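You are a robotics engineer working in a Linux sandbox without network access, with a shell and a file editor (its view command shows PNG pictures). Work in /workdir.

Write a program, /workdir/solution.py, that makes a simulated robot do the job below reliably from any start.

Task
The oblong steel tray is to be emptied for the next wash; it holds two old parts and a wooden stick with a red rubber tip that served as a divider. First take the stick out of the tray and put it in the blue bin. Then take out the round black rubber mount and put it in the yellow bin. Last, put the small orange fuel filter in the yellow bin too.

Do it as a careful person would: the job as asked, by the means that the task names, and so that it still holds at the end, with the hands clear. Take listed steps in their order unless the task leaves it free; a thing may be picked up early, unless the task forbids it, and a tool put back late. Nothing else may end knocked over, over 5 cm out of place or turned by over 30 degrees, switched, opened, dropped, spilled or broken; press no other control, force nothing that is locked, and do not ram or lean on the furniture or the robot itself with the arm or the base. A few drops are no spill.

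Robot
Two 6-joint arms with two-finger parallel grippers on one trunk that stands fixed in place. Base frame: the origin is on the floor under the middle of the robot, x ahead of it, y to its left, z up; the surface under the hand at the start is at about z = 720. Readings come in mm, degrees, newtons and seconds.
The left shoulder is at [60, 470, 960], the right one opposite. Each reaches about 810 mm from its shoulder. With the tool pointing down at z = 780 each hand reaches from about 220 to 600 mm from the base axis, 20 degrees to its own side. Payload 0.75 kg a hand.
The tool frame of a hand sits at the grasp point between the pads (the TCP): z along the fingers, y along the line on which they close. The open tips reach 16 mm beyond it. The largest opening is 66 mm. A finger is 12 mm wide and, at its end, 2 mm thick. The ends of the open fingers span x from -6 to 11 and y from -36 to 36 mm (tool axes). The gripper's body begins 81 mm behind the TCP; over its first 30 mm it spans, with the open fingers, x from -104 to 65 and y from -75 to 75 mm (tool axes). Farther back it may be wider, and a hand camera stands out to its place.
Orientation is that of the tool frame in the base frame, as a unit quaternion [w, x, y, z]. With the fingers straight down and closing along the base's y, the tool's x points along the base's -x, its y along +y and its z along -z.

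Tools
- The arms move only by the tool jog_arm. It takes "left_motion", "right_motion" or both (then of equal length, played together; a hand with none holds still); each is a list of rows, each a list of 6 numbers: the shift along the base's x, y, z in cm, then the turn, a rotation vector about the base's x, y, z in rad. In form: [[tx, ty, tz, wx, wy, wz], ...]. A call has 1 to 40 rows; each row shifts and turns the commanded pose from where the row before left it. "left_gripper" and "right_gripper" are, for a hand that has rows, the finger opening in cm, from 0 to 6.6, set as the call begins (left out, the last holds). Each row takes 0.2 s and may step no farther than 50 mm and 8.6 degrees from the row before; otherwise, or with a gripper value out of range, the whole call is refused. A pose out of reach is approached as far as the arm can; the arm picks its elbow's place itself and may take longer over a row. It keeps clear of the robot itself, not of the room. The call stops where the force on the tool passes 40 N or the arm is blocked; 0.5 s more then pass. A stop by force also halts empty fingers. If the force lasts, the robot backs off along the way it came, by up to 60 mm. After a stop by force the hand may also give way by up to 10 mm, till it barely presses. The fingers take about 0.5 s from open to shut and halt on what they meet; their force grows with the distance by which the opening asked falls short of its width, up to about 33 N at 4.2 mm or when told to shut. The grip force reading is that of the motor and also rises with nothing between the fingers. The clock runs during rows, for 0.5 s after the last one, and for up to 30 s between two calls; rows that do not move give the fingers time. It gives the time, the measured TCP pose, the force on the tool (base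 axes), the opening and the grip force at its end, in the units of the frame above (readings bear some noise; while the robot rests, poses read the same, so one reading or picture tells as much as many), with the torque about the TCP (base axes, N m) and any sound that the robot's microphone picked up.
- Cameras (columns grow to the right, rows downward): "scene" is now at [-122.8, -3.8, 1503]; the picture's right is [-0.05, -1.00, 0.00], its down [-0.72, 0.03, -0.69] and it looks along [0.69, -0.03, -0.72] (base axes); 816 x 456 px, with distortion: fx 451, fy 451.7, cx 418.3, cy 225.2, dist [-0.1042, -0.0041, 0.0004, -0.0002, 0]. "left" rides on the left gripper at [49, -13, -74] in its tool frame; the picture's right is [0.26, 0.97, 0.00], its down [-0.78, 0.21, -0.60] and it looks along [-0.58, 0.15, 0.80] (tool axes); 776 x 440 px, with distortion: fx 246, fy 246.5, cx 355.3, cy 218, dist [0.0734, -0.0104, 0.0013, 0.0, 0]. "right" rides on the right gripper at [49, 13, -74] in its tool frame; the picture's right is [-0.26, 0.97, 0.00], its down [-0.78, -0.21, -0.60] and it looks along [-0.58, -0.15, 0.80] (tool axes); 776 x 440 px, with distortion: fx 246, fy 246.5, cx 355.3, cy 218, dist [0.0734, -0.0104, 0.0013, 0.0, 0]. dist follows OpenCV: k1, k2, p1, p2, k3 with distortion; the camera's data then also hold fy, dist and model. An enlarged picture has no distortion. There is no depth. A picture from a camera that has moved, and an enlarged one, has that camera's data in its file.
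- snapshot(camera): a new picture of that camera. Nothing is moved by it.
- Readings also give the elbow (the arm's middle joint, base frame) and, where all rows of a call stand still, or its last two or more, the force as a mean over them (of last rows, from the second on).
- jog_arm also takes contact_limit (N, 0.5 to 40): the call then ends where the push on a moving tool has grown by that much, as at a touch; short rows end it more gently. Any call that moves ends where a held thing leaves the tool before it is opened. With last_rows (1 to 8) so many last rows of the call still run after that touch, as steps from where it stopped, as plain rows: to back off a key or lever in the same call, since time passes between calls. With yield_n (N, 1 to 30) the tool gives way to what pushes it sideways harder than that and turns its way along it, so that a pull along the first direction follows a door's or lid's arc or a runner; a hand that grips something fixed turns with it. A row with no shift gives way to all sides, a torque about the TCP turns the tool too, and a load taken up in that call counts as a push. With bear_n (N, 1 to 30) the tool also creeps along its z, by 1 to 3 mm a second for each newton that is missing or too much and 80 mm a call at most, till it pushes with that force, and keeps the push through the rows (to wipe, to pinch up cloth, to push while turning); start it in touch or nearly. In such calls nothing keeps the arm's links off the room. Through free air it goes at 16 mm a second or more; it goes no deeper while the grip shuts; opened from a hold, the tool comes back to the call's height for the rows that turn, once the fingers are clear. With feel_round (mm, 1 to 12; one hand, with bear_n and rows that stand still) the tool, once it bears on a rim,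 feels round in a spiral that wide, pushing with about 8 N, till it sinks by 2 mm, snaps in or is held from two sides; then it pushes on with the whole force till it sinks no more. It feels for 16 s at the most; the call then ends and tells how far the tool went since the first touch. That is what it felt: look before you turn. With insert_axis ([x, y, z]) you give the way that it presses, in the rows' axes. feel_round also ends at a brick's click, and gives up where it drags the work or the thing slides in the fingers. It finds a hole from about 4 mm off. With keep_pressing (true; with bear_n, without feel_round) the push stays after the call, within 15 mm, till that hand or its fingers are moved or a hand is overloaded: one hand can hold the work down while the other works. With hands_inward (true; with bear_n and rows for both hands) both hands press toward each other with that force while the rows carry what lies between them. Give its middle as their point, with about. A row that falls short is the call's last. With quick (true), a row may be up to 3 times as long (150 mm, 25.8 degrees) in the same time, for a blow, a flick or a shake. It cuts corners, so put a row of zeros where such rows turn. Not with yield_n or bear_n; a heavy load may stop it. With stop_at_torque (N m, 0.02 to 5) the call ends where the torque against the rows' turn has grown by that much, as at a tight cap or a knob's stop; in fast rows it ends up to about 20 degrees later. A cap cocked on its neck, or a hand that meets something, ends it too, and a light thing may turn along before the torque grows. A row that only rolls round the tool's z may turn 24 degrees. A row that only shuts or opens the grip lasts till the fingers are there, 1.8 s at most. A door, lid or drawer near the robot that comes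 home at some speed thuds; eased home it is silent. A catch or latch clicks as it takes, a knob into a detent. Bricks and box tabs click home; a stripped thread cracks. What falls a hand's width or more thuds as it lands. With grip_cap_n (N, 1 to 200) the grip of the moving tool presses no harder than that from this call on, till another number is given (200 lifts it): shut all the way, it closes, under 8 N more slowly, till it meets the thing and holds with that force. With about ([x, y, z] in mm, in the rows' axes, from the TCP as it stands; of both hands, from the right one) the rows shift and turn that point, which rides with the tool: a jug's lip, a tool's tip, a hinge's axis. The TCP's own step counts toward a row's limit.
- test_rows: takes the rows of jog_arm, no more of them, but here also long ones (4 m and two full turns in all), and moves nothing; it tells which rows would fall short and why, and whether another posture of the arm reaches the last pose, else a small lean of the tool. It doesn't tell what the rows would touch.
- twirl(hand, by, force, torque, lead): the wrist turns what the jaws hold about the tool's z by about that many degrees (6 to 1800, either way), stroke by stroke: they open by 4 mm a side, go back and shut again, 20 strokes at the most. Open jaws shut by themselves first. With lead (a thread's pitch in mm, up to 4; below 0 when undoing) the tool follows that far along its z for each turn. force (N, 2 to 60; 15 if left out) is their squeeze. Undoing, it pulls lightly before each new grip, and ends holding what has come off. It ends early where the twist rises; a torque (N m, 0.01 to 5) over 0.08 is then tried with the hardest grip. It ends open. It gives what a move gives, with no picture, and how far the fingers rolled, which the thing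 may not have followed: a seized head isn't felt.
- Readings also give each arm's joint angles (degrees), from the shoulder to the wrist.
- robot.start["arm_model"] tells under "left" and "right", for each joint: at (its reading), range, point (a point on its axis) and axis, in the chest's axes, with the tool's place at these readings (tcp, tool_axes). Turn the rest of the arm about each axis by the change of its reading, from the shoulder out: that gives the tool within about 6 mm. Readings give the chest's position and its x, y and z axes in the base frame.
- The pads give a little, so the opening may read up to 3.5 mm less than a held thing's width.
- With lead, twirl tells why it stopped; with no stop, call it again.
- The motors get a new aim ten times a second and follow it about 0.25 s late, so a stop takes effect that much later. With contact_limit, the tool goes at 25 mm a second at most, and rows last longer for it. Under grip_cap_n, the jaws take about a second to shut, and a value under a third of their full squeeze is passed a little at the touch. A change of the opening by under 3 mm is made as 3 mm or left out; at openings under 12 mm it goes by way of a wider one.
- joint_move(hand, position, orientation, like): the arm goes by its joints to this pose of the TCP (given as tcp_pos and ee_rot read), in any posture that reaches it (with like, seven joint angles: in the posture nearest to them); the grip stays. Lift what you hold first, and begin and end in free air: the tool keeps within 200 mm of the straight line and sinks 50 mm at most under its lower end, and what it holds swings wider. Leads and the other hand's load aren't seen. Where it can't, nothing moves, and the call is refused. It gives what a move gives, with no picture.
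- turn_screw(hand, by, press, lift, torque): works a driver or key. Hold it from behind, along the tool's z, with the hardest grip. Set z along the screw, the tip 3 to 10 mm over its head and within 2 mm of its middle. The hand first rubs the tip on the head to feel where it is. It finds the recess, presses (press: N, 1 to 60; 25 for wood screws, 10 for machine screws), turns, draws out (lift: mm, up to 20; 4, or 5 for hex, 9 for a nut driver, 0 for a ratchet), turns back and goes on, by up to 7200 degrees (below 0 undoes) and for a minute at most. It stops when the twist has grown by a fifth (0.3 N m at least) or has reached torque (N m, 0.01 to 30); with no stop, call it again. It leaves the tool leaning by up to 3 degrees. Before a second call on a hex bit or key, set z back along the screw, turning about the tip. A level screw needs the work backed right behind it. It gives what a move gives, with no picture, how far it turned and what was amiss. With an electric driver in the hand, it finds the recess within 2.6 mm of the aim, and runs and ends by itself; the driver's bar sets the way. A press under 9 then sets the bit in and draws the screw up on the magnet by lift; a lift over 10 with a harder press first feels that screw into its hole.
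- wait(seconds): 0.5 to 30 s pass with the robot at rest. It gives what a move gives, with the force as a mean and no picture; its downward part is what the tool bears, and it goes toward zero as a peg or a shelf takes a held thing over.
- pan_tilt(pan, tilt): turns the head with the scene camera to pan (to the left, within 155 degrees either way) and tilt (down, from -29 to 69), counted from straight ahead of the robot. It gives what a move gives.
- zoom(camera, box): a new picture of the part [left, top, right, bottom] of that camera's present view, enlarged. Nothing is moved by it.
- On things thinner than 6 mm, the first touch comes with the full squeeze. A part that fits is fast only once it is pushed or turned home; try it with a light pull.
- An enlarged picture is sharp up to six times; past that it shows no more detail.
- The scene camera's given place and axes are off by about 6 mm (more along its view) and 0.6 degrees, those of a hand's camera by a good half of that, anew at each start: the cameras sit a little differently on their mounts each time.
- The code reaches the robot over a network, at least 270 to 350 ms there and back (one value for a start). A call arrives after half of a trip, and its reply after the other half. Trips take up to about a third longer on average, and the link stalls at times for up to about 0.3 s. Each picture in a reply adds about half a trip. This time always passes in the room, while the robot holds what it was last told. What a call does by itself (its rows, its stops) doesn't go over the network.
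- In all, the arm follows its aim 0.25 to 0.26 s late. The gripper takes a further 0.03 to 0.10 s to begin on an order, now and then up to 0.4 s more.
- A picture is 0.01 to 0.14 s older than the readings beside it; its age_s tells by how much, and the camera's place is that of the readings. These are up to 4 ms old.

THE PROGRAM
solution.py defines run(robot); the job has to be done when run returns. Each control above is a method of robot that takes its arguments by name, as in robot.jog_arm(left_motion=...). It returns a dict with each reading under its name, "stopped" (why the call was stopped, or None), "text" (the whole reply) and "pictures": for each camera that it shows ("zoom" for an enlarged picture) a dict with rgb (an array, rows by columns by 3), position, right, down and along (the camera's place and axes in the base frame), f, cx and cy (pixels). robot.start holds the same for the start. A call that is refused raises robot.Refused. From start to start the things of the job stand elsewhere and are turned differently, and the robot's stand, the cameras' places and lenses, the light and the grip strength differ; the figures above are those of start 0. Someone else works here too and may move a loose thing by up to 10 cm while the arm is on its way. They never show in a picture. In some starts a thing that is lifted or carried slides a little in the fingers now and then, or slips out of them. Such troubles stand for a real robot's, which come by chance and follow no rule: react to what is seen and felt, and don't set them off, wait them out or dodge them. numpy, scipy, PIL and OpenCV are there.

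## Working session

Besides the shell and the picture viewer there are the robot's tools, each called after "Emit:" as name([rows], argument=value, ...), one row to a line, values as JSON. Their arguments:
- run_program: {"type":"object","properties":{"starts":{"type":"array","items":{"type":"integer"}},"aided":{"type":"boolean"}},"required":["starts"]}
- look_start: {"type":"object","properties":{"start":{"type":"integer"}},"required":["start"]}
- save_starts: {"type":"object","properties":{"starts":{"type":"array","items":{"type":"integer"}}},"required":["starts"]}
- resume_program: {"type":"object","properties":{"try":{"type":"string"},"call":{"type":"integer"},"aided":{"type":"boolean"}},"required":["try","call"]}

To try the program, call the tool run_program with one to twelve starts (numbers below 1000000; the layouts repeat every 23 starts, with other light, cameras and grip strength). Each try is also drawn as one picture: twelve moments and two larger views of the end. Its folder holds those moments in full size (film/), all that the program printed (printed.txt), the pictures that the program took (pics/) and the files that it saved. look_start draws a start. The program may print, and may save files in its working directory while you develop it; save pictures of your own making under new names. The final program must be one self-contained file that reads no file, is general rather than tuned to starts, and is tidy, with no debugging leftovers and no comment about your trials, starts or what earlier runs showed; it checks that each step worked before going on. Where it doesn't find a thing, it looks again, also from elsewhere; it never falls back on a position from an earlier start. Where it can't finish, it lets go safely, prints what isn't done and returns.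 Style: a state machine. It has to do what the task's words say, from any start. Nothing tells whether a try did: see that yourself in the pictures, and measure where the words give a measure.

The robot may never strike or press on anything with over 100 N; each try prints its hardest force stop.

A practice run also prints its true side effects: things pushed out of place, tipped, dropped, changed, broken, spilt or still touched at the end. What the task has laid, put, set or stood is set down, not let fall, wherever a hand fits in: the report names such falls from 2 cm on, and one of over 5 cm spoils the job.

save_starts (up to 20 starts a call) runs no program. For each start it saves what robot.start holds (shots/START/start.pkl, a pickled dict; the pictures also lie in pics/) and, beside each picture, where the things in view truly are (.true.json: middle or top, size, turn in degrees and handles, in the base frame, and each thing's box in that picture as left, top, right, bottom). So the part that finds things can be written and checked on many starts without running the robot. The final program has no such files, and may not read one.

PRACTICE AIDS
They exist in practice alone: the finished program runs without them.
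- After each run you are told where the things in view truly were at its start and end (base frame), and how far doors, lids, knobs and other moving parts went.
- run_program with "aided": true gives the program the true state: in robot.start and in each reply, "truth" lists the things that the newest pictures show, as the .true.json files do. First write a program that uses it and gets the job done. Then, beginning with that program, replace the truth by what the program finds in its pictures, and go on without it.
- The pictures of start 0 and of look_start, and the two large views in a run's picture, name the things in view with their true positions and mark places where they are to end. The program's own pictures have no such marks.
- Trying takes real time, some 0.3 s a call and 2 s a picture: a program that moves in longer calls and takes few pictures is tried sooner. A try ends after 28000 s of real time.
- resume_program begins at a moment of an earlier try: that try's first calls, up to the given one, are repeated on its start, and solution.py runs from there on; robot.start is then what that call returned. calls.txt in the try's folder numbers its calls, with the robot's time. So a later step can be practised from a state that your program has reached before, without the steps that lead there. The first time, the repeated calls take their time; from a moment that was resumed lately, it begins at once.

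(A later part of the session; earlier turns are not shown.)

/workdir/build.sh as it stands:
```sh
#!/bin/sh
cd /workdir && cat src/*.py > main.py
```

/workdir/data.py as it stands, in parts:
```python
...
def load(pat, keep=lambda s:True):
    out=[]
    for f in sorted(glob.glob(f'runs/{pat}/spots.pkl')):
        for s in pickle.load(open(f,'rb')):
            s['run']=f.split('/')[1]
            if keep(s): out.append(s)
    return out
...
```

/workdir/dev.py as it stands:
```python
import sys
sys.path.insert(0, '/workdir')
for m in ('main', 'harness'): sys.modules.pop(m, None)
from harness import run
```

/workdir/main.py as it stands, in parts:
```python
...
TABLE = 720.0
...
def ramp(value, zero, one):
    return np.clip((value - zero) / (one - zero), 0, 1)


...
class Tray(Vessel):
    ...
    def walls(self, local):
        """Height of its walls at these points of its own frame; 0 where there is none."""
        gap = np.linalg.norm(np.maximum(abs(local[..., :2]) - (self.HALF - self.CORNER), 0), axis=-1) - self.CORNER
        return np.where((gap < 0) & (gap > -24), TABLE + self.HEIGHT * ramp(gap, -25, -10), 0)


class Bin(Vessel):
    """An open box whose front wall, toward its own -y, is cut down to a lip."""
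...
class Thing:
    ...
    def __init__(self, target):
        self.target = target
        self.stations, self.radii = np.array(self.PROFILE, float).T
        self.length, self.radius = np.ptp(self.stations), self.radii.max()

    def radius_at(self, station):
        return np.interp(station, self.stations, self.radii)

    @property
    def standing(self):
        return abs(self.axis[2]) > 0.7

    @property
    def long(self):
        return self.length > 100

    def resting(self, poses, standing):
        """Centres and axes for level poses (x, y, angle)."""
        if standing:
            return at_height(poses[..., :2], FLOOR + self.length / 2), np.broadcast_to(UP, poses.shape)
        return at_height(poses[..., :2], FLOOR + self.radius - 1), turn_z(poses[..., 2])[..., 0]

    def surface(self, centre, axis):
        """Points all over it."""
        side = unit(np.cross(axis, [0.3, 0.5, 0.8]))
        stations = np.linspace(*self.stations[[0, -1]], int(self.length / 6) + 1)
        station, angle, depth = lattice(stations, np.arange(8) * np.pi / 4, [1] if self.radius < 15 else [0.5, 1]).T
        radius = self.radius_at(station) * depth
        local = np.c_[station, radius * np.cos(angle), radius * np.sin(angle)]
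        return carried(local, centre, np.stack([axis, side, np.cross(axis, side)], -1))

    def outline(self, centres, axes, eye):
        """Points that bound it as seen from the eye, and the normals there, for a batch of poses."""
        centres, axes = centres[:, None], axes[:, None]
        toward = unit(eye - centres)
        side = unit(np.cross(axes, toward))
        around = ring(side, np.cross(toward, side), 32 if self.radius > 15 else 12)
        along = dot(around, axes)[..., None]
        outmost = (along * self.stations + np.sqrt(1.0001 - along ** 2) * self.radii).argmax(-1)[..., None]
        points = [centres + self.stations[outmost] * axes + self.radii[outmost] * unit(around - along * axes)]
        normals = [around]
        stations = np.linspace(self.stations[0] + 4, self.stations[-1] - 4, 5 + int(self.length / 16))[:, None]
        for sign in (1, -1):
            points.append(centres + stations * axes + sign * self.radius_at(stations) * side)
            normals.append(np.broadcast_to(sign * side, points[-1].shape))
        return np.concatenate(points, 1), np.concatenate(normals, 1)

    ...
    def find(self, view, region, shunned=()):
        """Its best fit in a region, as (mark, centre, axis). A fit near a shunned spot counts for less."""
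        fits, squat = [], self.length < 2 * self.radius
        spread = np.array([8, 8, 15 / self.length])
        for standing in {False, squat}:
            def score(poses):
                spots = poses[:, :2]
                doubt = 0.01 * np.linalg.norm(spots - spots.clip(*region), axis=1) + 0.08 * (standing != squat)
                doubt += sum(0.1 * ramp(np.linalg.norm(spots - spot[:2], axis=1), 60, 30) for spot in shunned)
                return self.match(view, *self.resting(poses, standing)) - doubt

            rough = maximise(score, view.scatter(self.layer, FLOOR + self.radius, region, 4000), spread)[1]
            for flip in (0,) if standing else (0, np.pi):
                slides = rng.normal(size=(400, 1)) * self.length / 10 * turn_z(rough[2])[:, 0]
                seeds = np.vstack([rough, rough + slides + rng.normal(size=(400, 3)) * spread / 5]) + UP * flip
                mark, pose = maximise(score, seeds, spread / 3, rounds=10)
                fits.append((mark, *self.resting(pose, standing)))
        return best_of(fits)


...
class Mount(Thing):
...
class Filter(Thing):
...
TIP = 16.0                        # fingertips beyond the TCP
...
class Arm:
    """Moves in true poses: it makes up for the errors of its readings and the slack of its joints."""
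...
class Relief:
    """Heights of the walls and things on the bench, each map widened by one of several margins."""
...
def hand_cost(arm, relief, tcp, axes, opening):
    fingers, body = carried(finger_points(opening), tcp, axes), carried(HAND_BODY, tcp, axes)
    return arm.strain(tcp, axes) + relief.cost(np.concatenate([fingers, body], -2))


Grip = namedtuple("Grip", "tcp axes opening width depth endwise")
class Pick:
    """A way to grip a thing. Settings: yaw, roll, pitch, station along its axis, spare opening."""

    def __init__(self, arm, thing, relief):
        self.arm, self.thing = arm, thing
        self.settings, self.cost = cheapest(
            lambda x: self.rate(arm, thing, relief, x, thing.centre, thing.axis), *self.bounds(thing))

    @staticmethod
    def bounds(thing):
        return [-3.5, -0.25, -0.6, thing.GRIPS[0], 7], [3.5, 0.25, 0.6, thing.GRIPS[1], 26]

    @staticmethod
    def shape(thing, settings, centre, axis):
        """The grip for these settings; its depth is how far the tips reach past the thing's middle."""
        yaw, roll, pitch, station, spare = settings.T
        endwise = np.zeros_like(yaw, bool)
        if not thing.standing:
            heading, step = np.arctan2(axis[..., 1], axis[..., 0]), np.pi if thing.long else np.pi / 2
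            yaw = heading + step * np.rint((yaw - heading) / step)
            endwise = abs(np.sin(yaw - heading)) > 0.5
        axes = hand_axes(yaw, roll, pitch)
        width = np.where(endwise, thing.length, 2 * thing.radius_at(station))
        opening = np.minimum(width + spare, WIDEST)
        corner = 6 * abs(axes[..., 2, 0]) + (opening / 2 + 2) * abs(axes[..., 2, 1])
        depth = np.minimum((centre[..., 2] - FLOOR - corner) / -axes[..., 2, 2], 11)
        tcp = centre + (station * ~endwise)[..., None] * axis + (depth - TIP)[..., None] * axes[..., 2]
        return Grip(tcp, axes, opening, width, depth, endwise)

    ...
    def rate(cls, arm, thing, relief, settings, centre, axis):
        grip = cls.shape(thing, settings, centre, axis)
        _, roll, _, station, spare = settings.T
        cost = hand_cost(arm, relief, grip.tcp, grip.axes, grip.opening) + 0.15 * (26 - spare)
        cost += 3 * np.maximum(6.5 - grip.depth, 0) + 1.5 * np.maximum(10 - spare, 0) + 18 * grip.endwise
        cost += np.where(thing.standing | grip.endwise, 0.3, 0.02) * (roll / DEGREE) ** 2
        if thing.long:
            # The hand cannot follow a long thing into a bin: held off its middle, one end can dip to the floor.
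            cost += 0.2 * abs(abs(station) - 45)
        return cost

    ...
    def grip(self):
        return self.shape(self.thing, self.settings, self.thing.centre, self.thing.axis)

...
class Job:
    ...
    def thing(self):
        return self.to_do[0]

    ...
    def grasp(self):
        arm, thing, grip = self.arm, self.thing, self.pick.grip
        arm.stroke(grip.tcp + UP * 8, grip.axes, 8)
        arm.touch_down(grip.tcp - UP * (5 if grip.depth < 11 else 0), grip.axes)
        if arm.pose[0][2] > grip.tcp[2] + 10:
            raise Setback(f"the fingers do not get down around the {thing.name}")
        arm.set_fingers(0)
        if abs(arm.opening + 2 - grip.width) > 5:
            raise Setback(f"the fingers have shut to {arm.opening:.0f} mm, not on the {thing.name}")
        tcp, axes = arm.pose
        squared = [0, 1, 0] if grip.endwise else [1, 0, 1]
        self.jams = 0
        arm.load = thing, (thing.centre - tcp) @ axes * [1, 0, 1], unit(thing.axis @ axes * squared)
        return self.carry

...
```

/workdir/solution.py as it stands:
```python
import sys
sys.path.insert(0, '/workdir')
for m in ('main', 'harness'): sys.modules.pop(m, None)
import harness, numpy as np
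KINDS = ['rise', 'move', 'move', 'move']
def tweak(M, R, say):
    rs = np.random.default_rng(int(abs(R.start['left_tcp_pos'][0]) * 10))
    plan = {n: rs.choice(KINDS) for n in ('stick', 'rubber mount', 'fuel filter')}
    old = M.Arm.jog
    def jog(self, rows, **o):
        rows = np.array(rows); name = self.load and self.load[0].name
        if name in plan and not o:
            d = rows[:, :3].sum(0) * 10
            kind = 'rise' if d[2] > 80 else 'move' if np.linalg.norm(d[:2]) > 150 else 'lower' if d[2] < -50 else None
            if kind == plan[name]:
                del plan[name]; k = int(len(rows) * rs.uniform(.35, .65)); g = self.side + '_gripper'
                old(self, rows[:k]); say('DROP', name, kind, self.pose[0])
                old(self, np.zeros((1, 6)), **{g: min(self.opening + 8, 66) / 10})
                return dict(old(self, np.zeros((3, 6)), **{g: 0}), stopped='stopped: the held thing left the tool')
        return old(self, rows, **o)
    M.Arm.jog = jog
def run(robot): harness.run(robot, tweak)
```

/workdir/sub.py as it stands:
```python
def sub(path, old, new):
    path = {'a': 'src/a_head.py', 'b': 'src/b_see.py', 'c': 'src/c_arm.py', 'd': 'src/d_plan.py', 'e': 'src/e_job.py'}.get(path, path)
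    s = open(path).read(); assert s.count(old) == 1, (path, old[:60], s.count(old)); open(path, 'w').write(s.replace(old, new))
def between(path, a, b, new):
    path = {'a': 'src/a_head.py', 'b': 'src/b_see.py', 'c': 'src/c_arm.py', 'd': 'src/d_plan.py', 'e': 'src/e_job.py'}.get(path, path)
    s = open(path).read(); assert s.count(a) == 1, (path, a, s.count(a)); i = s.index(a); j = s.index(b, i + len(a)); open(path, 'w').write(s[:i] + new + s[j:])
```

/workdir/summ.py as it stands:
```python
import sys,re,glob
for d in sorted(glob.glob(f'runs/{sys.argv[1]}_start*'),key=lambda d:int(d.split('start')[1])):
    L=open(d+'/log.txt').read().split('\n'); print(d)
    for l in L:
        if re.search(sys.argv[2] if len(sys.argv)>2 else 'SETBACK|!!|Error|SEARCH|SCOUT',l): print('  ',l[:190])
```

View /workdir/v/m.png

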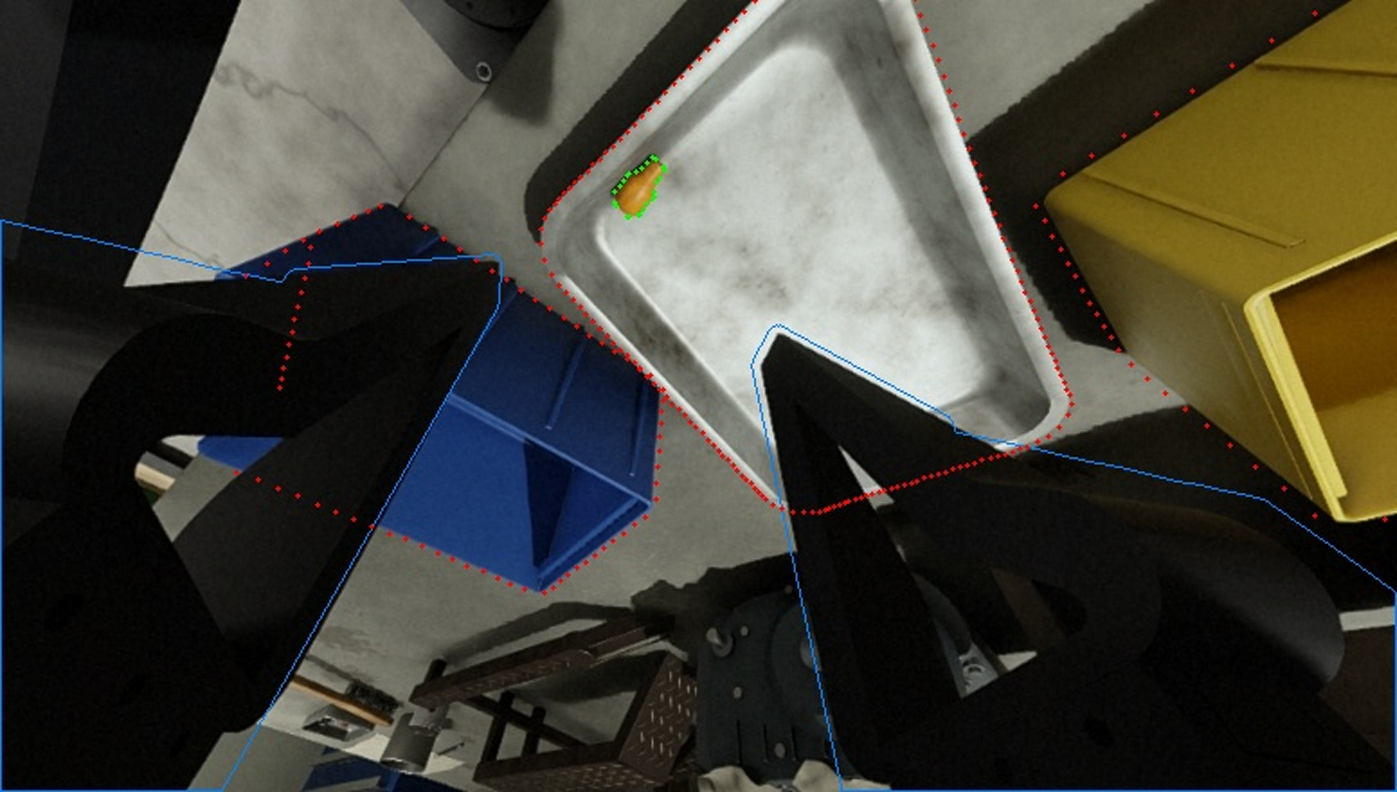

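```bash
cd /workdir && cat > t_wall.py <<'EOF'
import pickle,numpy as np,sys
import main as M
from multiprocessing import Pool
np.set_printoptions(precision=0,suppress=True,linewidth=200)
class Rb: start=pickle.load(open('shots/0/start.pkl','rb'))
A=[M.Arm(Rb,s) for s in('left','right')]
T,B,Y=M.Tray(),M.Bin('blue'),M.Bin('yellow'); T.pose=np.array([470,60,np.pi/2]); B.pose=np.array([431,-178,1.54]); Y.pose=np.array([530,280,1.41])
R=M.Relief([T,B,Y],[],690)
C=[('F',x,y,a) for x,y,a in [(-130,0,90),(130,0,90),(0,74,0),(0,-74,0),(-130,-45,90),(-122,0,0),(0,67,90),(0,-67,90),(-125,0,45),(-118,62,135),(-118,62,45),(100,-70,20)]]
C+=[('M',x,y,a) for x,y,a in [(112,0,None),(108,52,None),(108,-52,None),(0,56,None),(0,-56,None),(-108,-52,None),(0,55,0),(0,-62,90),(105,50,45)]]
C+=[('S',x,y,a) for x,y,a in [(0,74,0),(0,-74,0),(0,70,3),(0,66,0),(30,-60,8)]]
def one(c):
    k,x,y,a=c; t={'F':M.Filter,'M':M.Mount,'S':M.Stick}[k](Y)
    t.centre,t.axis=t.resting(np.array([470+x,60+y,np.radians(a or 0)]),a is None)
    P=[M.Pick(arm,t,R) for arm in A]
    return f'{str(c):22}'+' | '.join(f'{p.cost:4.0f} end{int(p.grip.endwise)} {np.degrees(p.settings[1:3])} {p.settings[3:]}'.ljust(48) for p in P)
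with Pool(2) as p: print('\n'.join(p.map(one,C)))
EOF
python3 - <<'EOF'
from sub import *
sub('b','''        return np.where((gap < 0) & (gap > -24), TABLE + self.HEIGHT * ramp(gap, -25, -10), 0)''','''        return np.where((gap < 0) & (gap > -21), TABLE + self.HEIGHT * ramp(gap, -21, -10), 0)''')
sub('d','station along its axis, spare opening."""','station along its axis, spare opening, sidestep."""')
sub('d','''thing.GRIPS[0], 7], [3.5, 0.25, 0.6, thing.GRIPS[1], 26]''','''thing.GRIPS[0], 7, -4], [3.5, 0.25, 0.6, thing.GRIPS[1], 26, 4]''')
sub('d','yaw, roll, pitch, station, spare = settings.T','yaw, roll, pitch, station, spare, sidestep = settings.T')
sub('d','_, roll, _, station, spare = settings.T','_, roll, _, station, spare, _ = settings.T')
sub('d','''        tcp = centre + (station * ~endwise)[..., None] * axis + (depth - TIP)[..., None] * axes[..., 2]
        return Grip(tcp, axes, opening, width, depth, endwise)''','''        offset = np.where(endwise[..., None], sidestep[..., None] * axes[..., 0], station[..., None] * axis)
        return Grip(centre + offset + (depth - TIP)[..., None] * axes[..., 2], axes, opening, width, depth, endwise)''')
sub('d','''        _, roll, _, station, spare, _ = settings.T
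''','''        _, roll, _, station, spare, sidestep = settings.T
''')
sub('d','+ 18 * grip.endwise','+ (18 + abs(sidestep)) * grip.endwise')
EOF
./build.sh; python3 t_wall.py
```

```text
('F', -130, 0, 90)      38 end1 [-0.  5.] [-6. 26. -4.]                |   73 end1 [ 7. -2.] [-4. 16. -4.]               
('F', 130, 0, 90)       75 end1 [ -6. -34.] [-6. 26.  4.]              |  281 end1 [  8. -34.] [-7. 26.  3.]             
('F', 0, 74, 0)         37 end1 [0. 5.] [-4. 26. -4.]                  |  183 end1 [ -6. -34.] [-7. 26.  4.]             
('F', 0, -74, 0)        51 end1 [  0. -24.] [-7. 26.  3.]              |  111 end1 [-5. -2.] [-5. 26. -4.]               
('F', -130, -45, 90)    42 end1 [-2.  6.] [-7. 10. -4.]                |   48 end1 [-0. -6.] [-5.  8.  4.]               
('F', -122, 0, 0)       16 end0 [-0.  8.] [-4. 26. -0.]                |   30 end0 [11.  4.] [-4. 10.  4.]               
('F', 0, 67, 90)         3 end0 [ 1. -1.] [-7. 26.  4.]                |   94 end0 [-14. -34.] [-7. 19.  2.]             
('F', 0, -67, 90)       28 end0 [  1. -22.] [-4. 26.  1.]              |   68 end0 [-14.   0.] [-4. 10.  4.]             
('F', -125, 0, 45)     139 end0 [-4. -2.] [-5. 26.  1.]                |  141 end0 [  3. -13.] [-4. 10. -4.]             
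('F', -118, 62, 135)    15 end0 [-2. 12.] [-7. 11.  1.]                |   76 end0 [-14. -26.] [-7. 10.  1.]             
('F', -118, 62, 45)     50 end0 [-14. -11.] [-4.  9.  3.]              |  145 end0 [  0. -25.] [-4. 14.  4.]             
('F', 100, -70, 20)    129 end1 [-6. 34.] [-5. 10. -4.]                |  165 end0 [  1. -34.] [-7. 26. -3.]             
('M', 112, 0, None)     17 end0 [ -1. -32.] [ 0. 26. -2.]              |  180 end0 [-5. 34.] [ 0. 26.  4.]               
('M', 108, 52, None)    89 end0 [  8. -14.] [ 0.  8. -4.]              |  275 end0 [ -2. -34.] [0. 7. 4.]                
('M', 108, -52, None)   72 end0 [  2. -34.] [0. 7. 4.]                 |  183 end0 [ -1. -34.] [ 0. 26.  2.]             
('M', 0, 56, None)       1 end0 [ 0. -2.] [ 0. 26.  2.]                |   95 end0 [ -3. -34.] [ 0. 26. -1.]             
('M', 0, -56, None)      9 end0 [  0. -19.] [ 0. 26. -4.]              |   11 end0 [ -1. -19.] [ 0. 26.  3.]             
('M', -108, -52, None)  48 end0 [  3. -18.] [ 0.  8. -4.]              |   72 end0 [5. 3.] [ 0.  7. -4.]                 
('M', 0, 55, 0)         19 end1 [ 0. -2.] [ 0. 26.  0.]                |  133 end1 [ -7. -34.] [ 0. 26.  4.]             
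('M', 0, -62, 90)       10 end0 [  6. -17.] [ 0. 26. -4.]              |   10 end0 [ -3. -16.] [ 0. 26. -2.]             
('M', 105, 50, 45)      38 end0 [14. 23.] [0. 7. 3.]                   |  235 end0 [  7. -34.] [ 0. 26. -3.]             
('S', 0, 74, 0)        139 end0 [6. 0.] [-45.  26.  -3.]               |  256 end0 [ 14. -34.] [-50.  10.   1.]          
('S', 0, -74, 0)       143 end0 [ -6. -10.] [-45.  26.   2.]           |  141 end0 [ 6. -7.] [-45.  10.  -2.]            
('S', 0, 70, 3)         49 end0 [14. -2.] [-50.   7.  -3.]             |  134 end0 [-14.  34.] [-50.   8.   4.]          
('S', 0, 66, 0)         41 end0 [13. -0.] [-45.  10.   2.]             |  137 end0 [-14.  34.] [-50.  10.  -4.]          
('S', 30, -60, 8)       35 end0 [-14. -24.] [30. 10. -0.]              |   76 end0 [-13. -34.] [-14.   7.  -3.]          
```

```bash
cd /workdir && python3 - <<'EOF'
from sub import *
sub('d','''    """A way to grip a thing. Settings: yaw, roll, pitch, station along its axis, spare opening, sidestep."""''','''    """A way to grip a thing.

    Settings: yaw, roll, pitch, station along its axis, spare opening, sidestep of an endwise grip, greatest depth.
    """''')
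sub('d','''thing.GRIPS[0], 7, -4], [3.5, 0.25, 0.6, thing.GRIPS[1], 26, 4]''','''thing.GRIPS[0], 7, -4, 0], [3.5, 0.25, 0.6, thing.GRIPS[1], 26, 4, 11]''')
sub('d','yaw, roll, pitch, station, spare, sidestep = settings.T','yaw, roll, pitch, station, spare, sidestep, deepest = settings.T')
sub('d','_, roll, _, station, spare, sidestep = settings.T','_, roll, _, station, spare, sidestep, deepest = settings.T')
sub('d','-axes[..., 2, 2], 11)','-axes[..., 2, 2], deepest)')
sub('d','''        cost = hand_cost(arm, relief, grip.tcp, grip.axes, grip.opening) + 0.15 * (26 - spare)
        cost += 3 * np.maximum(6.5 - grip.depth, 0) + 1.5 * np.maximum(10 - spare, 0) + (18 + abs(sidestep)) * grip.endwise
''','''        cost = hand_cost(arm, relief, grip.tcp, grip.axes, grip.opening) + (18 + abs(sidestep)) * grip.endwise
        cost += 0.15 * (26 - spare) + 1.5 * np.maximum(10 - spare, 0)
        cost += 0.4 * (11 - deepest) + (3 if thing.slim else 1) * np.maximum(6.5 - grip.depth, 0)
''')
sub('b','''    @property
    def long(self):
        return self.length > 100

''','')
sub('b','''        self.length, self.radius = np.ptp(self.stations), self.radii.max()
''','''        self.length, self.radius = np.ptp(self.stations), self.radii.max()
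        self.long, self.slim = self.length > 100, self.length > 2 * self.radius
''')
sub('b','[1] if self.radius < 15 else [0.5, 1]','[1] if self.slim else [0.5, 1]')
sub('b','32 if self.radius > 15 else 12','12 if self.slim else 32')
sub('b','''        fits, squat = [], self.length < 2 * self.radius
        spread = np.array([8, 8, 15 / self.length])
        for standing in {False, squat}:''','''        fits, spread = [], np.array([8, 8, 15 / self.length])
        for standing in {False, not self.slim}:''')
sub('b','0.08 * (standing != squat)','0.08 * (standing == self.slim)')
sub('e','(5 if grip.depth < 11 else 0)','(5 if thing.slim else 0)')
EOF
./build.sh; cat > t_corner.py <<'EOF'
import pickle,numpy as np,sys
import main as M
from multiprocessing import Pool
np.set_printoptions(precision=0,suppress=True,linewidth=200)
class Rb: start=pickle.load(open('shots/0/start.pkl','rb'))
A=[M.Arm(Rb,s) for s in('left','right')]
L={0:((420,60),(318,-219,-1),(471,406,-18)),1:((470,110),(371,-102,-77),(548,360,-175)),2:((470,60),(431,-178,88),(512,348,95)),5:((470,60),(416,-207,178),(530,280,81)),
6:((420,60),(321,-268,-164),(515,322,131)),7:((470,60),(509,-255,132),(358,277,109)),8:((420,10),(396,-235,-105),(433,290,70)),9:((470,110),(476,-246,2),(443,330,85)),'x':((470,10),(431,-228,88),(530,230,81))}
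def one(k):
    t,b,y=L[k]; T,B,Y=M.Tray(),M.Bin('blue'),M.Bin('yellow'); T.pose=np.r_[t,np.pi/2]; B.pose=np.array(b)*[1,1,M.DEGREE]; Y.pose=np.array(y)*[1,1,M.DEGREE]
    f=M.Filter(Y); f.centre,f.axis=f.resting(np.r_[np.add(t,[-33,-31]),0.],False)
    R=M.Relief([T,B,Y],[f],t[0]+220); m=M.Mount(Y); o=f'{k} {t}: '
    for d in [(51,-39),(102,26),(102,43),(108,52),(108,-52),(8,50),(5,-50)]:
        m.centre,m.axis=m.resting(np.r_[np.add(t,d),0.],True); p=M.Pick(A[0],m,R); o+=f'{p.cost:4.0f} d{p.grip.depth:2.0f} s{p.settings[4]:2.0f} p{np.degrees(p.settings[2]):3.0f} |'
    return o
with Pool(2) as p: print('\n'.join(p.map(one,L)))
EOF
python3 t_corner.py
```

```text
0 (420, 60):    4 d11 s26 p-16 |   5 d11 s26 p-13 |  14 d 7 s26 p-10 |  33 d 3 s10 p-18 |  31 d 4 s10 p-27 |   0 d11 s26 p  0 |   5 d11 s26 p-12 |
1 (470, 110):    5 d11 s26 p-16 |   6 d11 s26 p-16 |  15 d 7 s26 p-11 |  37 d 0 s26 p-24 |  31 d 1 s26 p-27 |   1 d11 s26 p -0 |   5 d11 s26 p-11 |
2 (470, 60):    9 d11 s26 p-23 |  10 d11 s26 p-22 |  20 d 6 s26 p-16 |  47 d 0 s 7 p-15 |  37 d 1 s26 p-34 |   1 d11 s26 p -5 |   8 d11 s26 p-18 |
5 (470, 60):    9 d11 s26 p-23 |  10 d11 s26 p-22 |  22 d 8 s26 p-16 |  50 d 0 s 9 p-14 |  37 d 1 s26 p-34 |   1 d11 s26 p -4 |   8 d11 s26 p-18 |
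6 (420, 60):    4 d11 s26 p-16 |   5 d11 s26 p-14 |  14 d 7 s26 p -9 |  33 d 3 s10 p 17 |  30 d 1 s26 p-27 |   0 d11 s26 p  0 |   5 d11 s26 p-12 |
7 (470, 60):    9 d11 s26 p-23 |  10 d11 s26 p-22 |  20 d 6 s26 p-16 |  47 d 0 s 7 p-15 |  37 d 1 s26 p-34 |   1 d11 s26 p -4 |   8 d11 s26 p-18 |
8 (420, 10):    9 d11 s26 p-23 |  10 d11 s26 p-19 |  18 d 7 s26 p-14 |  43 d 0 s10 p-13 |  37 d 1 s26 p-34 |   1 d11 s26 p -4 |   8 d11 s26 p-20 |
9 (470, 110):    5 d11 s26 p-16 |   6 d11 s26 p-16 |  15 d 7 s26 p-11 |  37 d 0 s25 p-23 |  31 d 1 s26 p-27 |   0 d11 s26 p  0 |   5 d11 s26 p-12 |
x (470, 10):   16 d11 s26 p-32 |  17 d 9 s26 p-29 |  44 d 6 s10 p-25 |  88 d 0 s26 p-20 | 114 d 0 s26 p-34 |   4 d11 s26 p-11 |  13 d11 s26 p-26 |
```

```bash
cd /workdir && awk 'length>120{print FILENAME": "FNR}' main.py; cp dev.py solution.py; python3 -c "print([s%23 for s in [576231, 821918, 156000, 867399, 378121, 22059, 328972, 617508, 423573, 276742, 589313, 242865]])"
```

```text
[12, 13, 14, 0, 1, 2, 3, 4, 5, 6, 7, 8]
```

Emit:
run_program(starts=[576231,821918,156000,867399,378121,22059,328972,617508,423573,276742,589313,242865])

```text
start 576231: the program ran to its end; ended at 298 s after 139 calls; force stops 0; side effects: none; picture: runs/017_start576231/film.png
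truly, at the start (base frame, mm): lapping stick middle [417.0, 84.0, 733.0], turned -90.0 degrees; parts bin middle [399.0, -187.0, 782.0], turned 32.0 degrees; rubber engine mount middle [421.0, 21.0, 744.0], turned -90.0 degrees; parts bin middle [422.0, 300.0, 782.0], turned 12.0 degrees; orange fuel filter middle [337.0, 29.0, 733.0], turned -90.0 degrees; steel wash tray middle [370.0, 60.0, 741.0], turned -90.0 degrees; T-handle scraper middle [732.0, 99.0, 914.0], turned 177.0 degrees; narrow oily rag middle [717.0, -104.0, 901.0], its own corners [[641.0, -115.0, 887.0], [712.0, -181.0, 896.0], [787.0, -97.0, 921.0], [713.0, -31.0, 916.0]], 76% lying open; small rag middle [698.0, -203.0, 898.0], its own corners [[637.0, -173.0, 891.0], [659.0, -247.0, 877.0], [759.0, -234.0, 909.0], [740.0, -155.0, 901.0]], 79% lying open; cream-handled pick middle [735.0, 73.0, 913.0], turned -6.0 degrees
truly, at the end (base frame, mm): lapping stick middle [414.0, -182.0, 733.0], turned 12.0 degrees; parts bin middle [400.0, -187.0, 783.0], turned 32.0 degrees; rubber engine mount middle [436.0, 308.0, 744.0], turned -22.0 degrees; parts bin middle [422.0, 300.0, 782.0], turned 12.0 degrees; orange fuel filter middle [452.0, 246.0, 733.0], turned -77.0 degrees
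t=298 picks=3 setbacks=1 left=0

start 821918: the program ran to its end; ended at 414 s after 188 calls; force stops 0; side effects: none; picture: runs/017_start821918/film.png
truly, at the start (base frame, mm): lapping stick middle [467.0, 134.0, 733.0], turned -90.0 degrees; parts bin middle [414.0, -176.0, 782.0], turned 178.0 degrees; rubber engine mount middle [471.0, 71.0, 744.0], turned -90.0 degrees; parts bin middle [451.0, 378.0, 782.0], turned -173.0 degrees; orange fuel filter middle [387.0, 79.0, 733.0], turned -90.0 degrees; steel wash tray middle [420.0, 110.0, 741.0], turned -90.0 degrees; T-handle scraper middle [782.0, 149.0, 914.0], turned 177.0 degrees
truly, at the end (base frame, mm): lapping stick middle [427.0, -168.0, 733.0], turned -163.0 degrees; parts bin middle [415.0, -175.0, 783.0], turned 178.0 degrees; rubber engine mount middle [472.0, 392.0, 744.0], turned -51.0 degrees; parts bin middle [451.0, 378.0, 782.0], turned -173.0 degrees; orange fuel filter middle [408.0, 377.0, 733.0], turned 97.0 degrees
t=414 picks=4 setbacks=1 left=0

start 156000: the program ran to its end; ended at 375 s after 175 calls; force stops 0; side effects: none; picture: runs/017_start156000/film.png
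truly, at the start (base frame, mm): lapping stick middle [417.0, 134.0, 733.0], turned -90.0 degrees; parts bin middle [329.0, -140.0, 782.0], turned 110.0 degrees; rubber engine mount middle [421.0, 71.0, 744.0], turned -90.0 degrees; parts bin middle [367.0, 440.0, 782.0], turned 138.0 degrees; orange fuel filter middle [337.0, 79.0, 733.0], turned -90.0 degrees; steel wash tray middle [370.0, 110.0, 741.0], turned -90.0 degrees; T-handle scraper middle [732.0, 149.0, 914.0], turned 177.0 degrees; cylinder head middle [750.0, 283.0, 960.0], turned -90.0 degrees; narrow oily rag middle [717.0, -54.0, 901.0], its own corners [[641.0, -65.0, 887.0], [712.0, -131.0, 896.0], [787.0, -47.0, 921.0], [713.0, 19.0, 916.0]], 76% lying open; small rag middle [698.0, -154.0, 898.0], its own corners [[637.0, -123.0, 891.0], [659.0, -197.0, 877.0], [759.0, -184.0, 909.0], [740.0, -105.0, 901.0]], 79% lying open; cream-handled pick middle [735.0, 123.0, 913.0], turned -6.0 degrees; split pin middle [627.0, 205.0, 721.0], turned -152.0 degrees
truly, at the end (base frame, mm): lapping stick middle [361.0, -142.0, 733.0], turned 138.0 degrees; parts bin middle [329.0, -140.0, 783.0], turned 110.0 degrees; rubber engine mount middle [379.0, 421.0, 744.0], turned -89.0 degrees; parts bin middle [367.0, 440.0, 782.0], turned 138.0 degrees; orange fuel filter middle [385.0, 498.0, 734.0], turned 40.0 degrees
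truly, parts that move: scooter wheel turns from 0 (shut) to 360 (open) degrees: 0 at the start, 0 to 0 on the way, 0 at the end
t=375 picks=4 setbacks=0 left=0

start 867399: the program ran to its end; ended at 369 s after 170 calls; force stops 0; side effects: none; picture: runs/017_start867399/film.png
truly, at the start (base frame, mm): lapping stick middle [467.0, 84.0, 733.0], turned -90.0 degrees; parts bin middle [318.0, -219.0, 782.0], turned -1.0 degrees; rubber engine mount middle [471.0, 21.0, 744.0], turned -90.0 degrees; parts bin middle [471.0, 406.0, 782.0], turned -18.0 degrees; orange fuel filter middle [387.0, 29.0, 733.0], turned -90.0 degrees; steel wash tray middle [420.0, 60.0, 741.0], turned -90.0 degrees; T-handle scraper middle [782.0, 99.0, 914.0], turned 177.0 degrees; cylinder head middle [800.0, 233.0, 960.0], turned -90.0 degrees; narrow oily rag middle [767.0, -104.0, 901.0], its own corners [[691.0, -115.0, 887.0], [762.0, -181.0, 896.0], [837.0, -97.0, 921.0], [763.0, -31.0, 916.0]], 76% lying open; small rag middle [748.0, -203.0, 898.0], its own corners [[687.0, -173.0, 891.0], [709.0, -247.0, 877.0], [809.0, -234.0, 909.0], [790.0, -155.0, 901.0]], 79% lying open
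truly, at the end (base frame, mm): lapping stick middle [331.0, -217.0, 733.0], turned -13.0 degrees; parts bin middle [318.0, -219.0, 783.0], turned -1.0 degrees; rubber engine mount middle [495.0, 400.0, 744.0], turned -33.0 degrees; parts bin middle [471.0, 406.0, 782.0], turned -18.0 degrees; orange fuel filter middle [479.0, 345.0, 734.0], turned -107.0 degrees
truly, parts that move: scooter wheel turns from 0 (shut) to 360 (open) degrees: 0 at the start, 0 to 0 on the way, 0 at the end
t=369 picks=4 setbacks=0 left=0

start 378121: the program ran to its end; ended at 366 s after 177 calls; force stops 0; side effects: none; picture: runs/017_start378121/film.png
truly, at the start (base frame, mm): lapping stick middle [517.0, 134.0, 733.0], turned -90.0 degrees; parts bin middle [371.0, -102.0, 782.0], turned -77.0 degrees; rubber engine mount middle [521.0, 71.0, 744.0], turned -90.0 degrees; parts bin middle [548.0, 360.0, 782.0], turned -175.0 degrees; orange fuel filter middle [437.0, 79.0, 733.0], turned -90.0 degrees; steel wash tray middle [470.0, 110.0, 741.0], turned -90.0 degrees
truly, at the end (base frame, mm): lapping stick middle [371.0, -89.0, 733.0], turned -65.0 degrees; parts bin middle [371.0, -102.0, 783.0], turned -76.0 degrees; rubber engine mount middle [573.0, 356.0, 744.0], turned -14.0 degrees; parts bin middle [549.0, 360.0, 782.0], turned -175.0 degrees; orange fuel filter middle [570.0, 412.0, 733.0], turned -87.0 degrees
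t=366 picks=4 setbacks=0 left=0

start 22059: the program ran to its end; ended at 373 s after 174 calls; force stops 0; side effects: none; picture: runs/017_start22059/film.png
truly, at the start (base frame, mm): lapping stick middle [517.0, 84.0, 733.0], turned -90.0 degrees; parts bin middle [431.0, -178.0, 782.0], turned 88.0 degrees; rubber engine mount middle [521.0, 21.0, 744.0], turned -90.0 degrees; parts bin middle [512.0, 348.0, 782.0], turned 95.0 degrees; orange fuel filter middle [437.0, 29.0, 733.0], turned -90.0 degrees; steel wash tray middle [470.0, 60.0, 741.0], turned -90.0 degrees
truly, at the end (base frame, mm): lapping stick middle [441.0, -161.0, 733.0], turned -69.0 degrees; parts bin middle [431.0, -178.0, 783.0], turned 88.0 degrees; rubber engine mount middle [517.0, 318.0, 744.0], turned -108.0 degrees; parts bin middle [513.0, 348.0, 782.0], turned 95.0 degrees; orange fuel filter middle [556.0, 380.0, 734.0], turned -2.0 degrees
truly, parts that move: scooter wheel turns from 0 (shut) to 360 (open) degrees: 0 at the start, 0 to 0 on the way, 0 at the end
t=373 picks=4 setbacks=0 left=0

start 328972: the program ran to its end; ended at 366 s after 172 calls; force stops 0; side effects: none; picture: runs/017_start328972/film.png
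truly, at the start (base frame, mm): lapping stick middle [467.0, 84.0, 733.0], turned -90.0 degrees; parts bin middle [399.0, -193.0, 782.0], turned -118.0 degrees; rubber engine mount middle [471.0, 21.0, 744.0], turned -90.0 degrees; parts bin middle [457.0, 411.0, 782.0], turned 122.0 degrees; orange fuel filter middle [387.0, 29.0, 733.0], turned -90.0 degrees; steel wash tray middle [420.0, 60.0, 741.0], turned -90.0 degrees; T-handle scraper middle [782.0, 99.0, 914.0], turned 177.0 degrees
truly, at the end (base frame, mm): lapping stick middle [411.0, -177.0, 733.0], turned -99.0 degrees; parts bin middle [399.0, -193.0, 783.0], turned -118.0 degrees; rubber engine mount middle [465.0, 389.0, 744.0], turned -58.0 degrees; parts bin middle [457.0, 411.0, 782.0], turned 122.0 degrees; orange fuel filter middle [490.0, 463.0, 734.0], turned 27.0 degrees
truly, parts that move: scooter wheel turns from 0 (shut) to 360 (open) degrees: 0 at the start, 0 to 0 on the way, 0 at the end
t=365 picks=4 setbacks=0 left=0

start 617508: the program ran to its end; ended at 350 s after 169 calls; force stops 0; side effects: none; picture: runs/017_start617508/film.png
truly, at the start (base frame, mm): lapping stick middle [467.0, 84.0, 733.0], turned -90.0 degrees; parts bin middle [386.0, -285.0, 782.0], turned -147.0 degrees; rubber engine mount middle [471.0, 21.0, 744.0], turned -90.0 degrees; parts bin middle [338.0, 312.0, 782.0], turned 173.0 degrees; orange fuel filter middle [387.0, 29.0, 733.0], turned -90.0 degrees; steel wash tray middle [420.0, 60.0, 741.0], turned -90.0 degrees
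truly, at the end (base frame, mm): lapping stick middle [398.0, -279.0, 733.0], turned -122.0 degrees; parts bin middle [386.0, -285.0, 783.0], turned -147.0 degrees; rubber engine mount middle [359.0, 313.0, 744.0], turned -37.0 degrees; parts bin middle [339.0, 312.0, 782.0], turned 173.0 degrees; orange fuel filter middle [370.0, 382.0, 734.0], turned -96.0 degrees
t=350 picks=4 setbacks=0 left=0

start 423573: the program ran to its end; ended at 399 s after 189 calls; force stops 0; side effects: none; picture: runs/017_start423573/film.png
truly, at the start (base frame, mm): lapping stick middle [517.0, 84.0, 733.0], turned -90.0 degrees; parts bin middle [416.0, -207.0, 782.0], turned 178.0 degrees; rubber engine mount middle [521.0, 21.0, 744.0], turned -90.0 degrees; parts bin middle [530.0, 280.0, 782.0], turned 81.0 degrees; orange fuel filter middle [437.0, 29.0, 733.0], turned -90.0 degrees; steel wash tray middle [470.0, 60.0, 741.0], turned -90.0 degrees
truly, at the end (base frame, mm): lapping stick middle [413.0, -195.0, 733.0], turned 176.0 degrees; parts bin middle [416.0, -207.0, 783.0], turned 178.0 degrees; rubber engine mount middle [530.0, 250.0, 744.0], turned -118.0 degrees; parts bin middle [530.0, 280.0, 782.0], turned 81.0 degrees; orange fuel filter middle [586.0, 300.0, 734.0], turned -26.0 degrees
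t=399 picks=4 setbacks=1 left=0

start 276742: the program ran to its end; ended at 362 s after 171 calls; force stops 0; side effects: none; picture: runs/017_start276742/film.png
truly, at the start (base frame, mm): lapping stick middle [467.0, 84.0, 733.0], turned -90.0 degrees; parts bin middle [321.0, -268.0, 782.0], turned -164.0 degrees; rubber engine mount middle [471.0, 21.0, 744.0], turned -90.0 degrees; parts bin middle [515.0, 322.0, 782.0], turned 131.0 degrees; orange fuel filter middle [387.0, 29.0, 733.0], turned -90.0 degrees; steel wash tray middle [420.0, 60.0, 741.0], turned -90.0 degrees; T-handle scraper middle [782.0, 99.0, 914.0], turned 177.0 degrees; cylinder head middle [800.0, 233.0, 960.0], turned -90.0 degrees; cream-handled pick middle [785.0, 73.0, 913.0], turned -6.0 degrees; split pin middle [677.0, 155.0, 721.0], turned -152.0 degrees; narrow oily rag middle [767.0, -104.0, 901.0], its own corners [[691.0, -115.0, 887.0], [762.0, -181.0, 896.0], [837.0, -97.0, 921.0], [763.0, -31.0, 916.0]], 76% lying open; small rag middle [748.0, -203.0, 898.0], its own corners [[687.0, -173.0, 891.0], [709.0, -247.0, 877.0], [809.0, -234.0, 909.0], [790.0, -155.0, 901.0]], 79% lying open
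truly, at the end (base frame, mm): lapping stick middle [311.0, -274.0, 733.0], turned 37.0 degrees; parts bin middle [321.0, -268.0, 783.0], turned -164.0 degrees; rubber engine mount middle [535.0, 309.0, 744.0], turned -59.0 degrees; parts bin middle [516.0, 322.0, 782.0], turned 131.0 degrees; orange fuel filter middle [539.0, 381.0, 734.0], turned 27.0 degrees
truly, parts that move: scooter wheel turns from 0 (shut) to 360 (open) degrees: 0 at the start, 0 to 0 on the way, 0 at the end
t=362 picks=4 setbacks=0 left=0

start 589313: the program ran to its end; ended at 379 s after 180 calls; force stops 0; side effects: none; picture: runs/017_start589313/film.png
truly, at the start (base frame, mm): lapping stick middle [517.0, 84.0, 733.0], turned -90.0 degrees; parts bin middle [509.0, -255.0, 782.0], turned 132.0 degrees; rubber engine mount middle [521.0, 21.0, 744.0], turned -90.0 degrees; parts bin middle [358.0, 277.0, 782.0], turned 109.0 degrees; orange fuel filter middle [437.0, 29.0, 733.0], turned -90.0 degrees; steel wash tray middle [470.0, 60.0, 741.0], turned -90.0 degrees
truly, at the end (base frame, mm): lapping stick middle [527.0, -274.0, 733.0], turned -68.0 degrees; parts bin middle [509.0, -255.0, 783.0], turned 132.0 degrees; rubber engine mount middle [374.0, 238.0, 744.0], turned -93.0 degrees; parts bin middle [361.0, 272.0, 782.0], turned 109.0 degrees; orange fuel filter middle [380.0, 301.0, 734.0], turned 13.0 degrees
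t=379 picks=4 setbacks=0 left=0

start 242865: the program ran to its end; ended at 282 s after 131 calls; force stops 0; side effects: none; picture: runs/017_start242865/film.png
truly, at the start (base frame, mm): lapping stick middle [467.0, 34.0, 733.0], turned -90.0 degrees; parts bin middle [396.0, -235.0, 782.0], turned -105.0 degrees; rubber engine mount middle [471.0, -29.0, 744.0], turned -90.0 degrees; parts bin middle [433.0, 290.0, 782.0], turned 70.0 degrees; orange fuel filter middle [387.0, -21.0, 733.0], turned -90.0 degrees; steel wash tray middle [420.0, 10.0, 741.0], turned -90.0 degrees; T-handle scraper middle [782.0, 49.0, 914.0], turned 177.0 degrees; cream-handled pick middle [785.0, 23.0, 913.0], turned -6.0 degrees; narrow oily rag middle [767.0, -154.0, 901.0], its own corners [[691.0, -165.0, 887.0], [762.0, -231.0, 896.0], [837.0, -147.0, 921.0], [763.0, -81.0, 916.0]], 76% lying open
truly, at the end (base frame, mm): lapping stick middle [398.0, -238.0, 733.0], turned -90.0 degrees; parts bin middle [396.0, -235.0, 783.0], turned -105.0 degrees; rubber engine mount middle [415.0, 246.0, 744.0], turned -138.0 degrees; parts bin middle [431.0, 281.0, 782.0], turned 70.0 degrees; orange fuel filter middle [463.0, 294.0, 734.0], turned -24.0 degrees; hammer middle [329.0, 726.0, 738.0], turned 113.0 degrees; nail middle [484.0, 715.0, 722.0], turned -166.0 degrees
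t=282 picks=3 setbacks=0 left=0
```

```bash
cd /workdir && python3 summ.py 017 'SETBACK|!!|Error|SEARCH|SCOUT|REPLAN' | cut -c1-150 | grep -B1 "^  "; grep -E "place|find yellow|LOWER|RELEASE|CARRY" runs/017_start242865/log.txt | sed -n '/CARRY rubber/,$p' | cut -c1-140; sed -n '/LOWER rubber/,/VERIFY rubber/p' runs/017_start242865/log.txt | cut -c1-130; ls runs/017_start242865/ov | tr '\n' ' '
```

```text
runs/017_start423573
    210.6 #94    SETBACK the hand does not see the rubber mount
    387.4 #185 SCOUT fuel filter
runs/017_start576231
    129.9 #57    SETBACK the hand does not see the rubber mount
--
runs/017_start821918
    230.7 #105    SETBACK the hand does not see the rubber mount
 147.0 #67 CARRY rubber mount
 150.5 #68    place left yellow bin cost 13.1 [414.7 258.5 748.8] [-28.5   5.2] [180.   -1.  -15.7]
 157.1 #70 LOWER rubber mount
 157.1 #71    find yellow bin 0.93 [428.  279.7  70.2] old 0.93
 161.8 #74    find yellow bin 0.86 [427.5 280.9  70.8] old 0.86
 167.7 #77    find yellow bin 0.83 [427.8 280.5  70.6] old 0.83
 180.8 #84 RELEASE rubber mount
 198.9 #92    find yellow bin 1.02 [425.6 271.3  70.1] old 0.80
 230.3 #106 CARRY fuel filter
 233.7 #107    place left yellow bin cost 2.7 [451.3 284.  745.3] [ 28.  -20.2] [-4.   0.2 -3.7]
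 240.4 #109 LOWER fuel filter
 240.4 #110    find yellow bin 0.97 [425.6 271.6  70.1] old 0.97
 245.3 #113    find yellow bin 0.97 [425.8 271.2  70. ] old 0.97
 251.5 #116    find yellow bin 0.87 [426.1 270.9  69.8] old 0.86
 265.5 #124 RELEASE fuel filter
 157.1 #70 LOWER rubber mount
 157.1 #71    find yellow bin 0.93 [428.  279.7  70.2] old 0.93
 157.1 #72    look left shift [-4.1  5.2 -5.4] skew [ 4.4 -0.7 -2.6] lens [-2.  2. -2.]
 161.8 #73     > l [415 259 882] err [-0.5  1.1 -0.7] rot 0.4 yaw -109 lean 16 w 50.0
 161.8 #74    find yellow bin 0.86 [427.5 280.9  70.8] old 0.86
 161.8 #75    look left shift [-4.7  4.1 -4.2] skew [ 4.3 -0.8 -3. ] lens [-2.  2. -2.]
 167.7 #76     > l [415 259 809] err [-1.1  2.4 -1.3] rot 0.4 yaw -109 lean 16 w 50.0
 167.7 #77    find yellow bin 0.83 [427.8 280.5  70.6] old 0.83
 167.7 #78    look left shift [-7.4  8.8 -1.7] skew [ 3.9 -0.4 -3.3] lens [-2.  2. -2.]
 173.1 #79     > l [415 259 763] err [-1.5  2.1 -0.4] rot 0.4 yaw -109 lean 16 w 50.0
 174.8 #80     > l [415 259 759] err [-0.9  0.7 -0.2] rot 0.5 yaw -109 lean 16 w 50.0
 176.3 #81     > l [415 259 755] err [ 0.7 -0.  -0.1] rot 0.4 yaw -109 lean 16 w 50.0
 177.8 #82     > l [415 259 752] err [ 1.  -2.2  0.6] rot 0.8 yaw -109 lean 16 w 50.0
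 179.5 #83     > l [415 259 749] err [ 0.8 -1.9  3.1] rot 0.4 yaw -109 lean 16 w 50.0
 180.8 #84     > l [416 257 753] err [-1.   0.8 -0.8] rot 0.3 yaw -109 lean 16 w 50.0
 180.8 #84 RELEASE rubber mount
 182.6 #85     fingers l 66 -> 66.0 [414.1 257.6 752.6]
 185.2 #86     > l [415 257 797] err [ 0.7  0.3 -1.9] rot 0.2 yaw -110 lean 16 w 66.0
 187.8 #87     > l [415 258 898] err [ 3.3 -1.3  0.2] rot 0.3 yaw -110 lean 16 w 66.0
 187.8 #87 VERIFY rubber mount
005_survey_scene.jpg 006_survey_zoom.jpg 010_approach_right.jpg 012_align_right.jpg 014_align_right.jpg 027_lower_scene.jpg 028_lower_right.jpg 030_lower_scene.jpg 031_lower_right.jpg 033_lower_scene.jpg 034_lower_right.jpg 051_verify_right.jpg 053_survey_scene.jpg 054_survey_zoom.jpg 057_approach_left.jpg 059_align_left.jpg 062_align_left.jpg 071_lower_scene.jpg 072_lower_left.jpg 074_lower_scene.jpg 075_lower_left.jpg 077_lower_scene.jpg 078_lower_left.jpg 090_verify_left.jpg 092_survey_scene.jpg 093_survey_zoom.jpg 096_approach_left.jpg 098_align_left.jpg 100_align_left.jpg 110_lower_scene.jpg 111_lower_left.jpg 113_lower_scene.jpg 114_lower_left.jpg 116_lower_scene.jpg 117_lower_left.jpg 130_verify_left.jpg 
```

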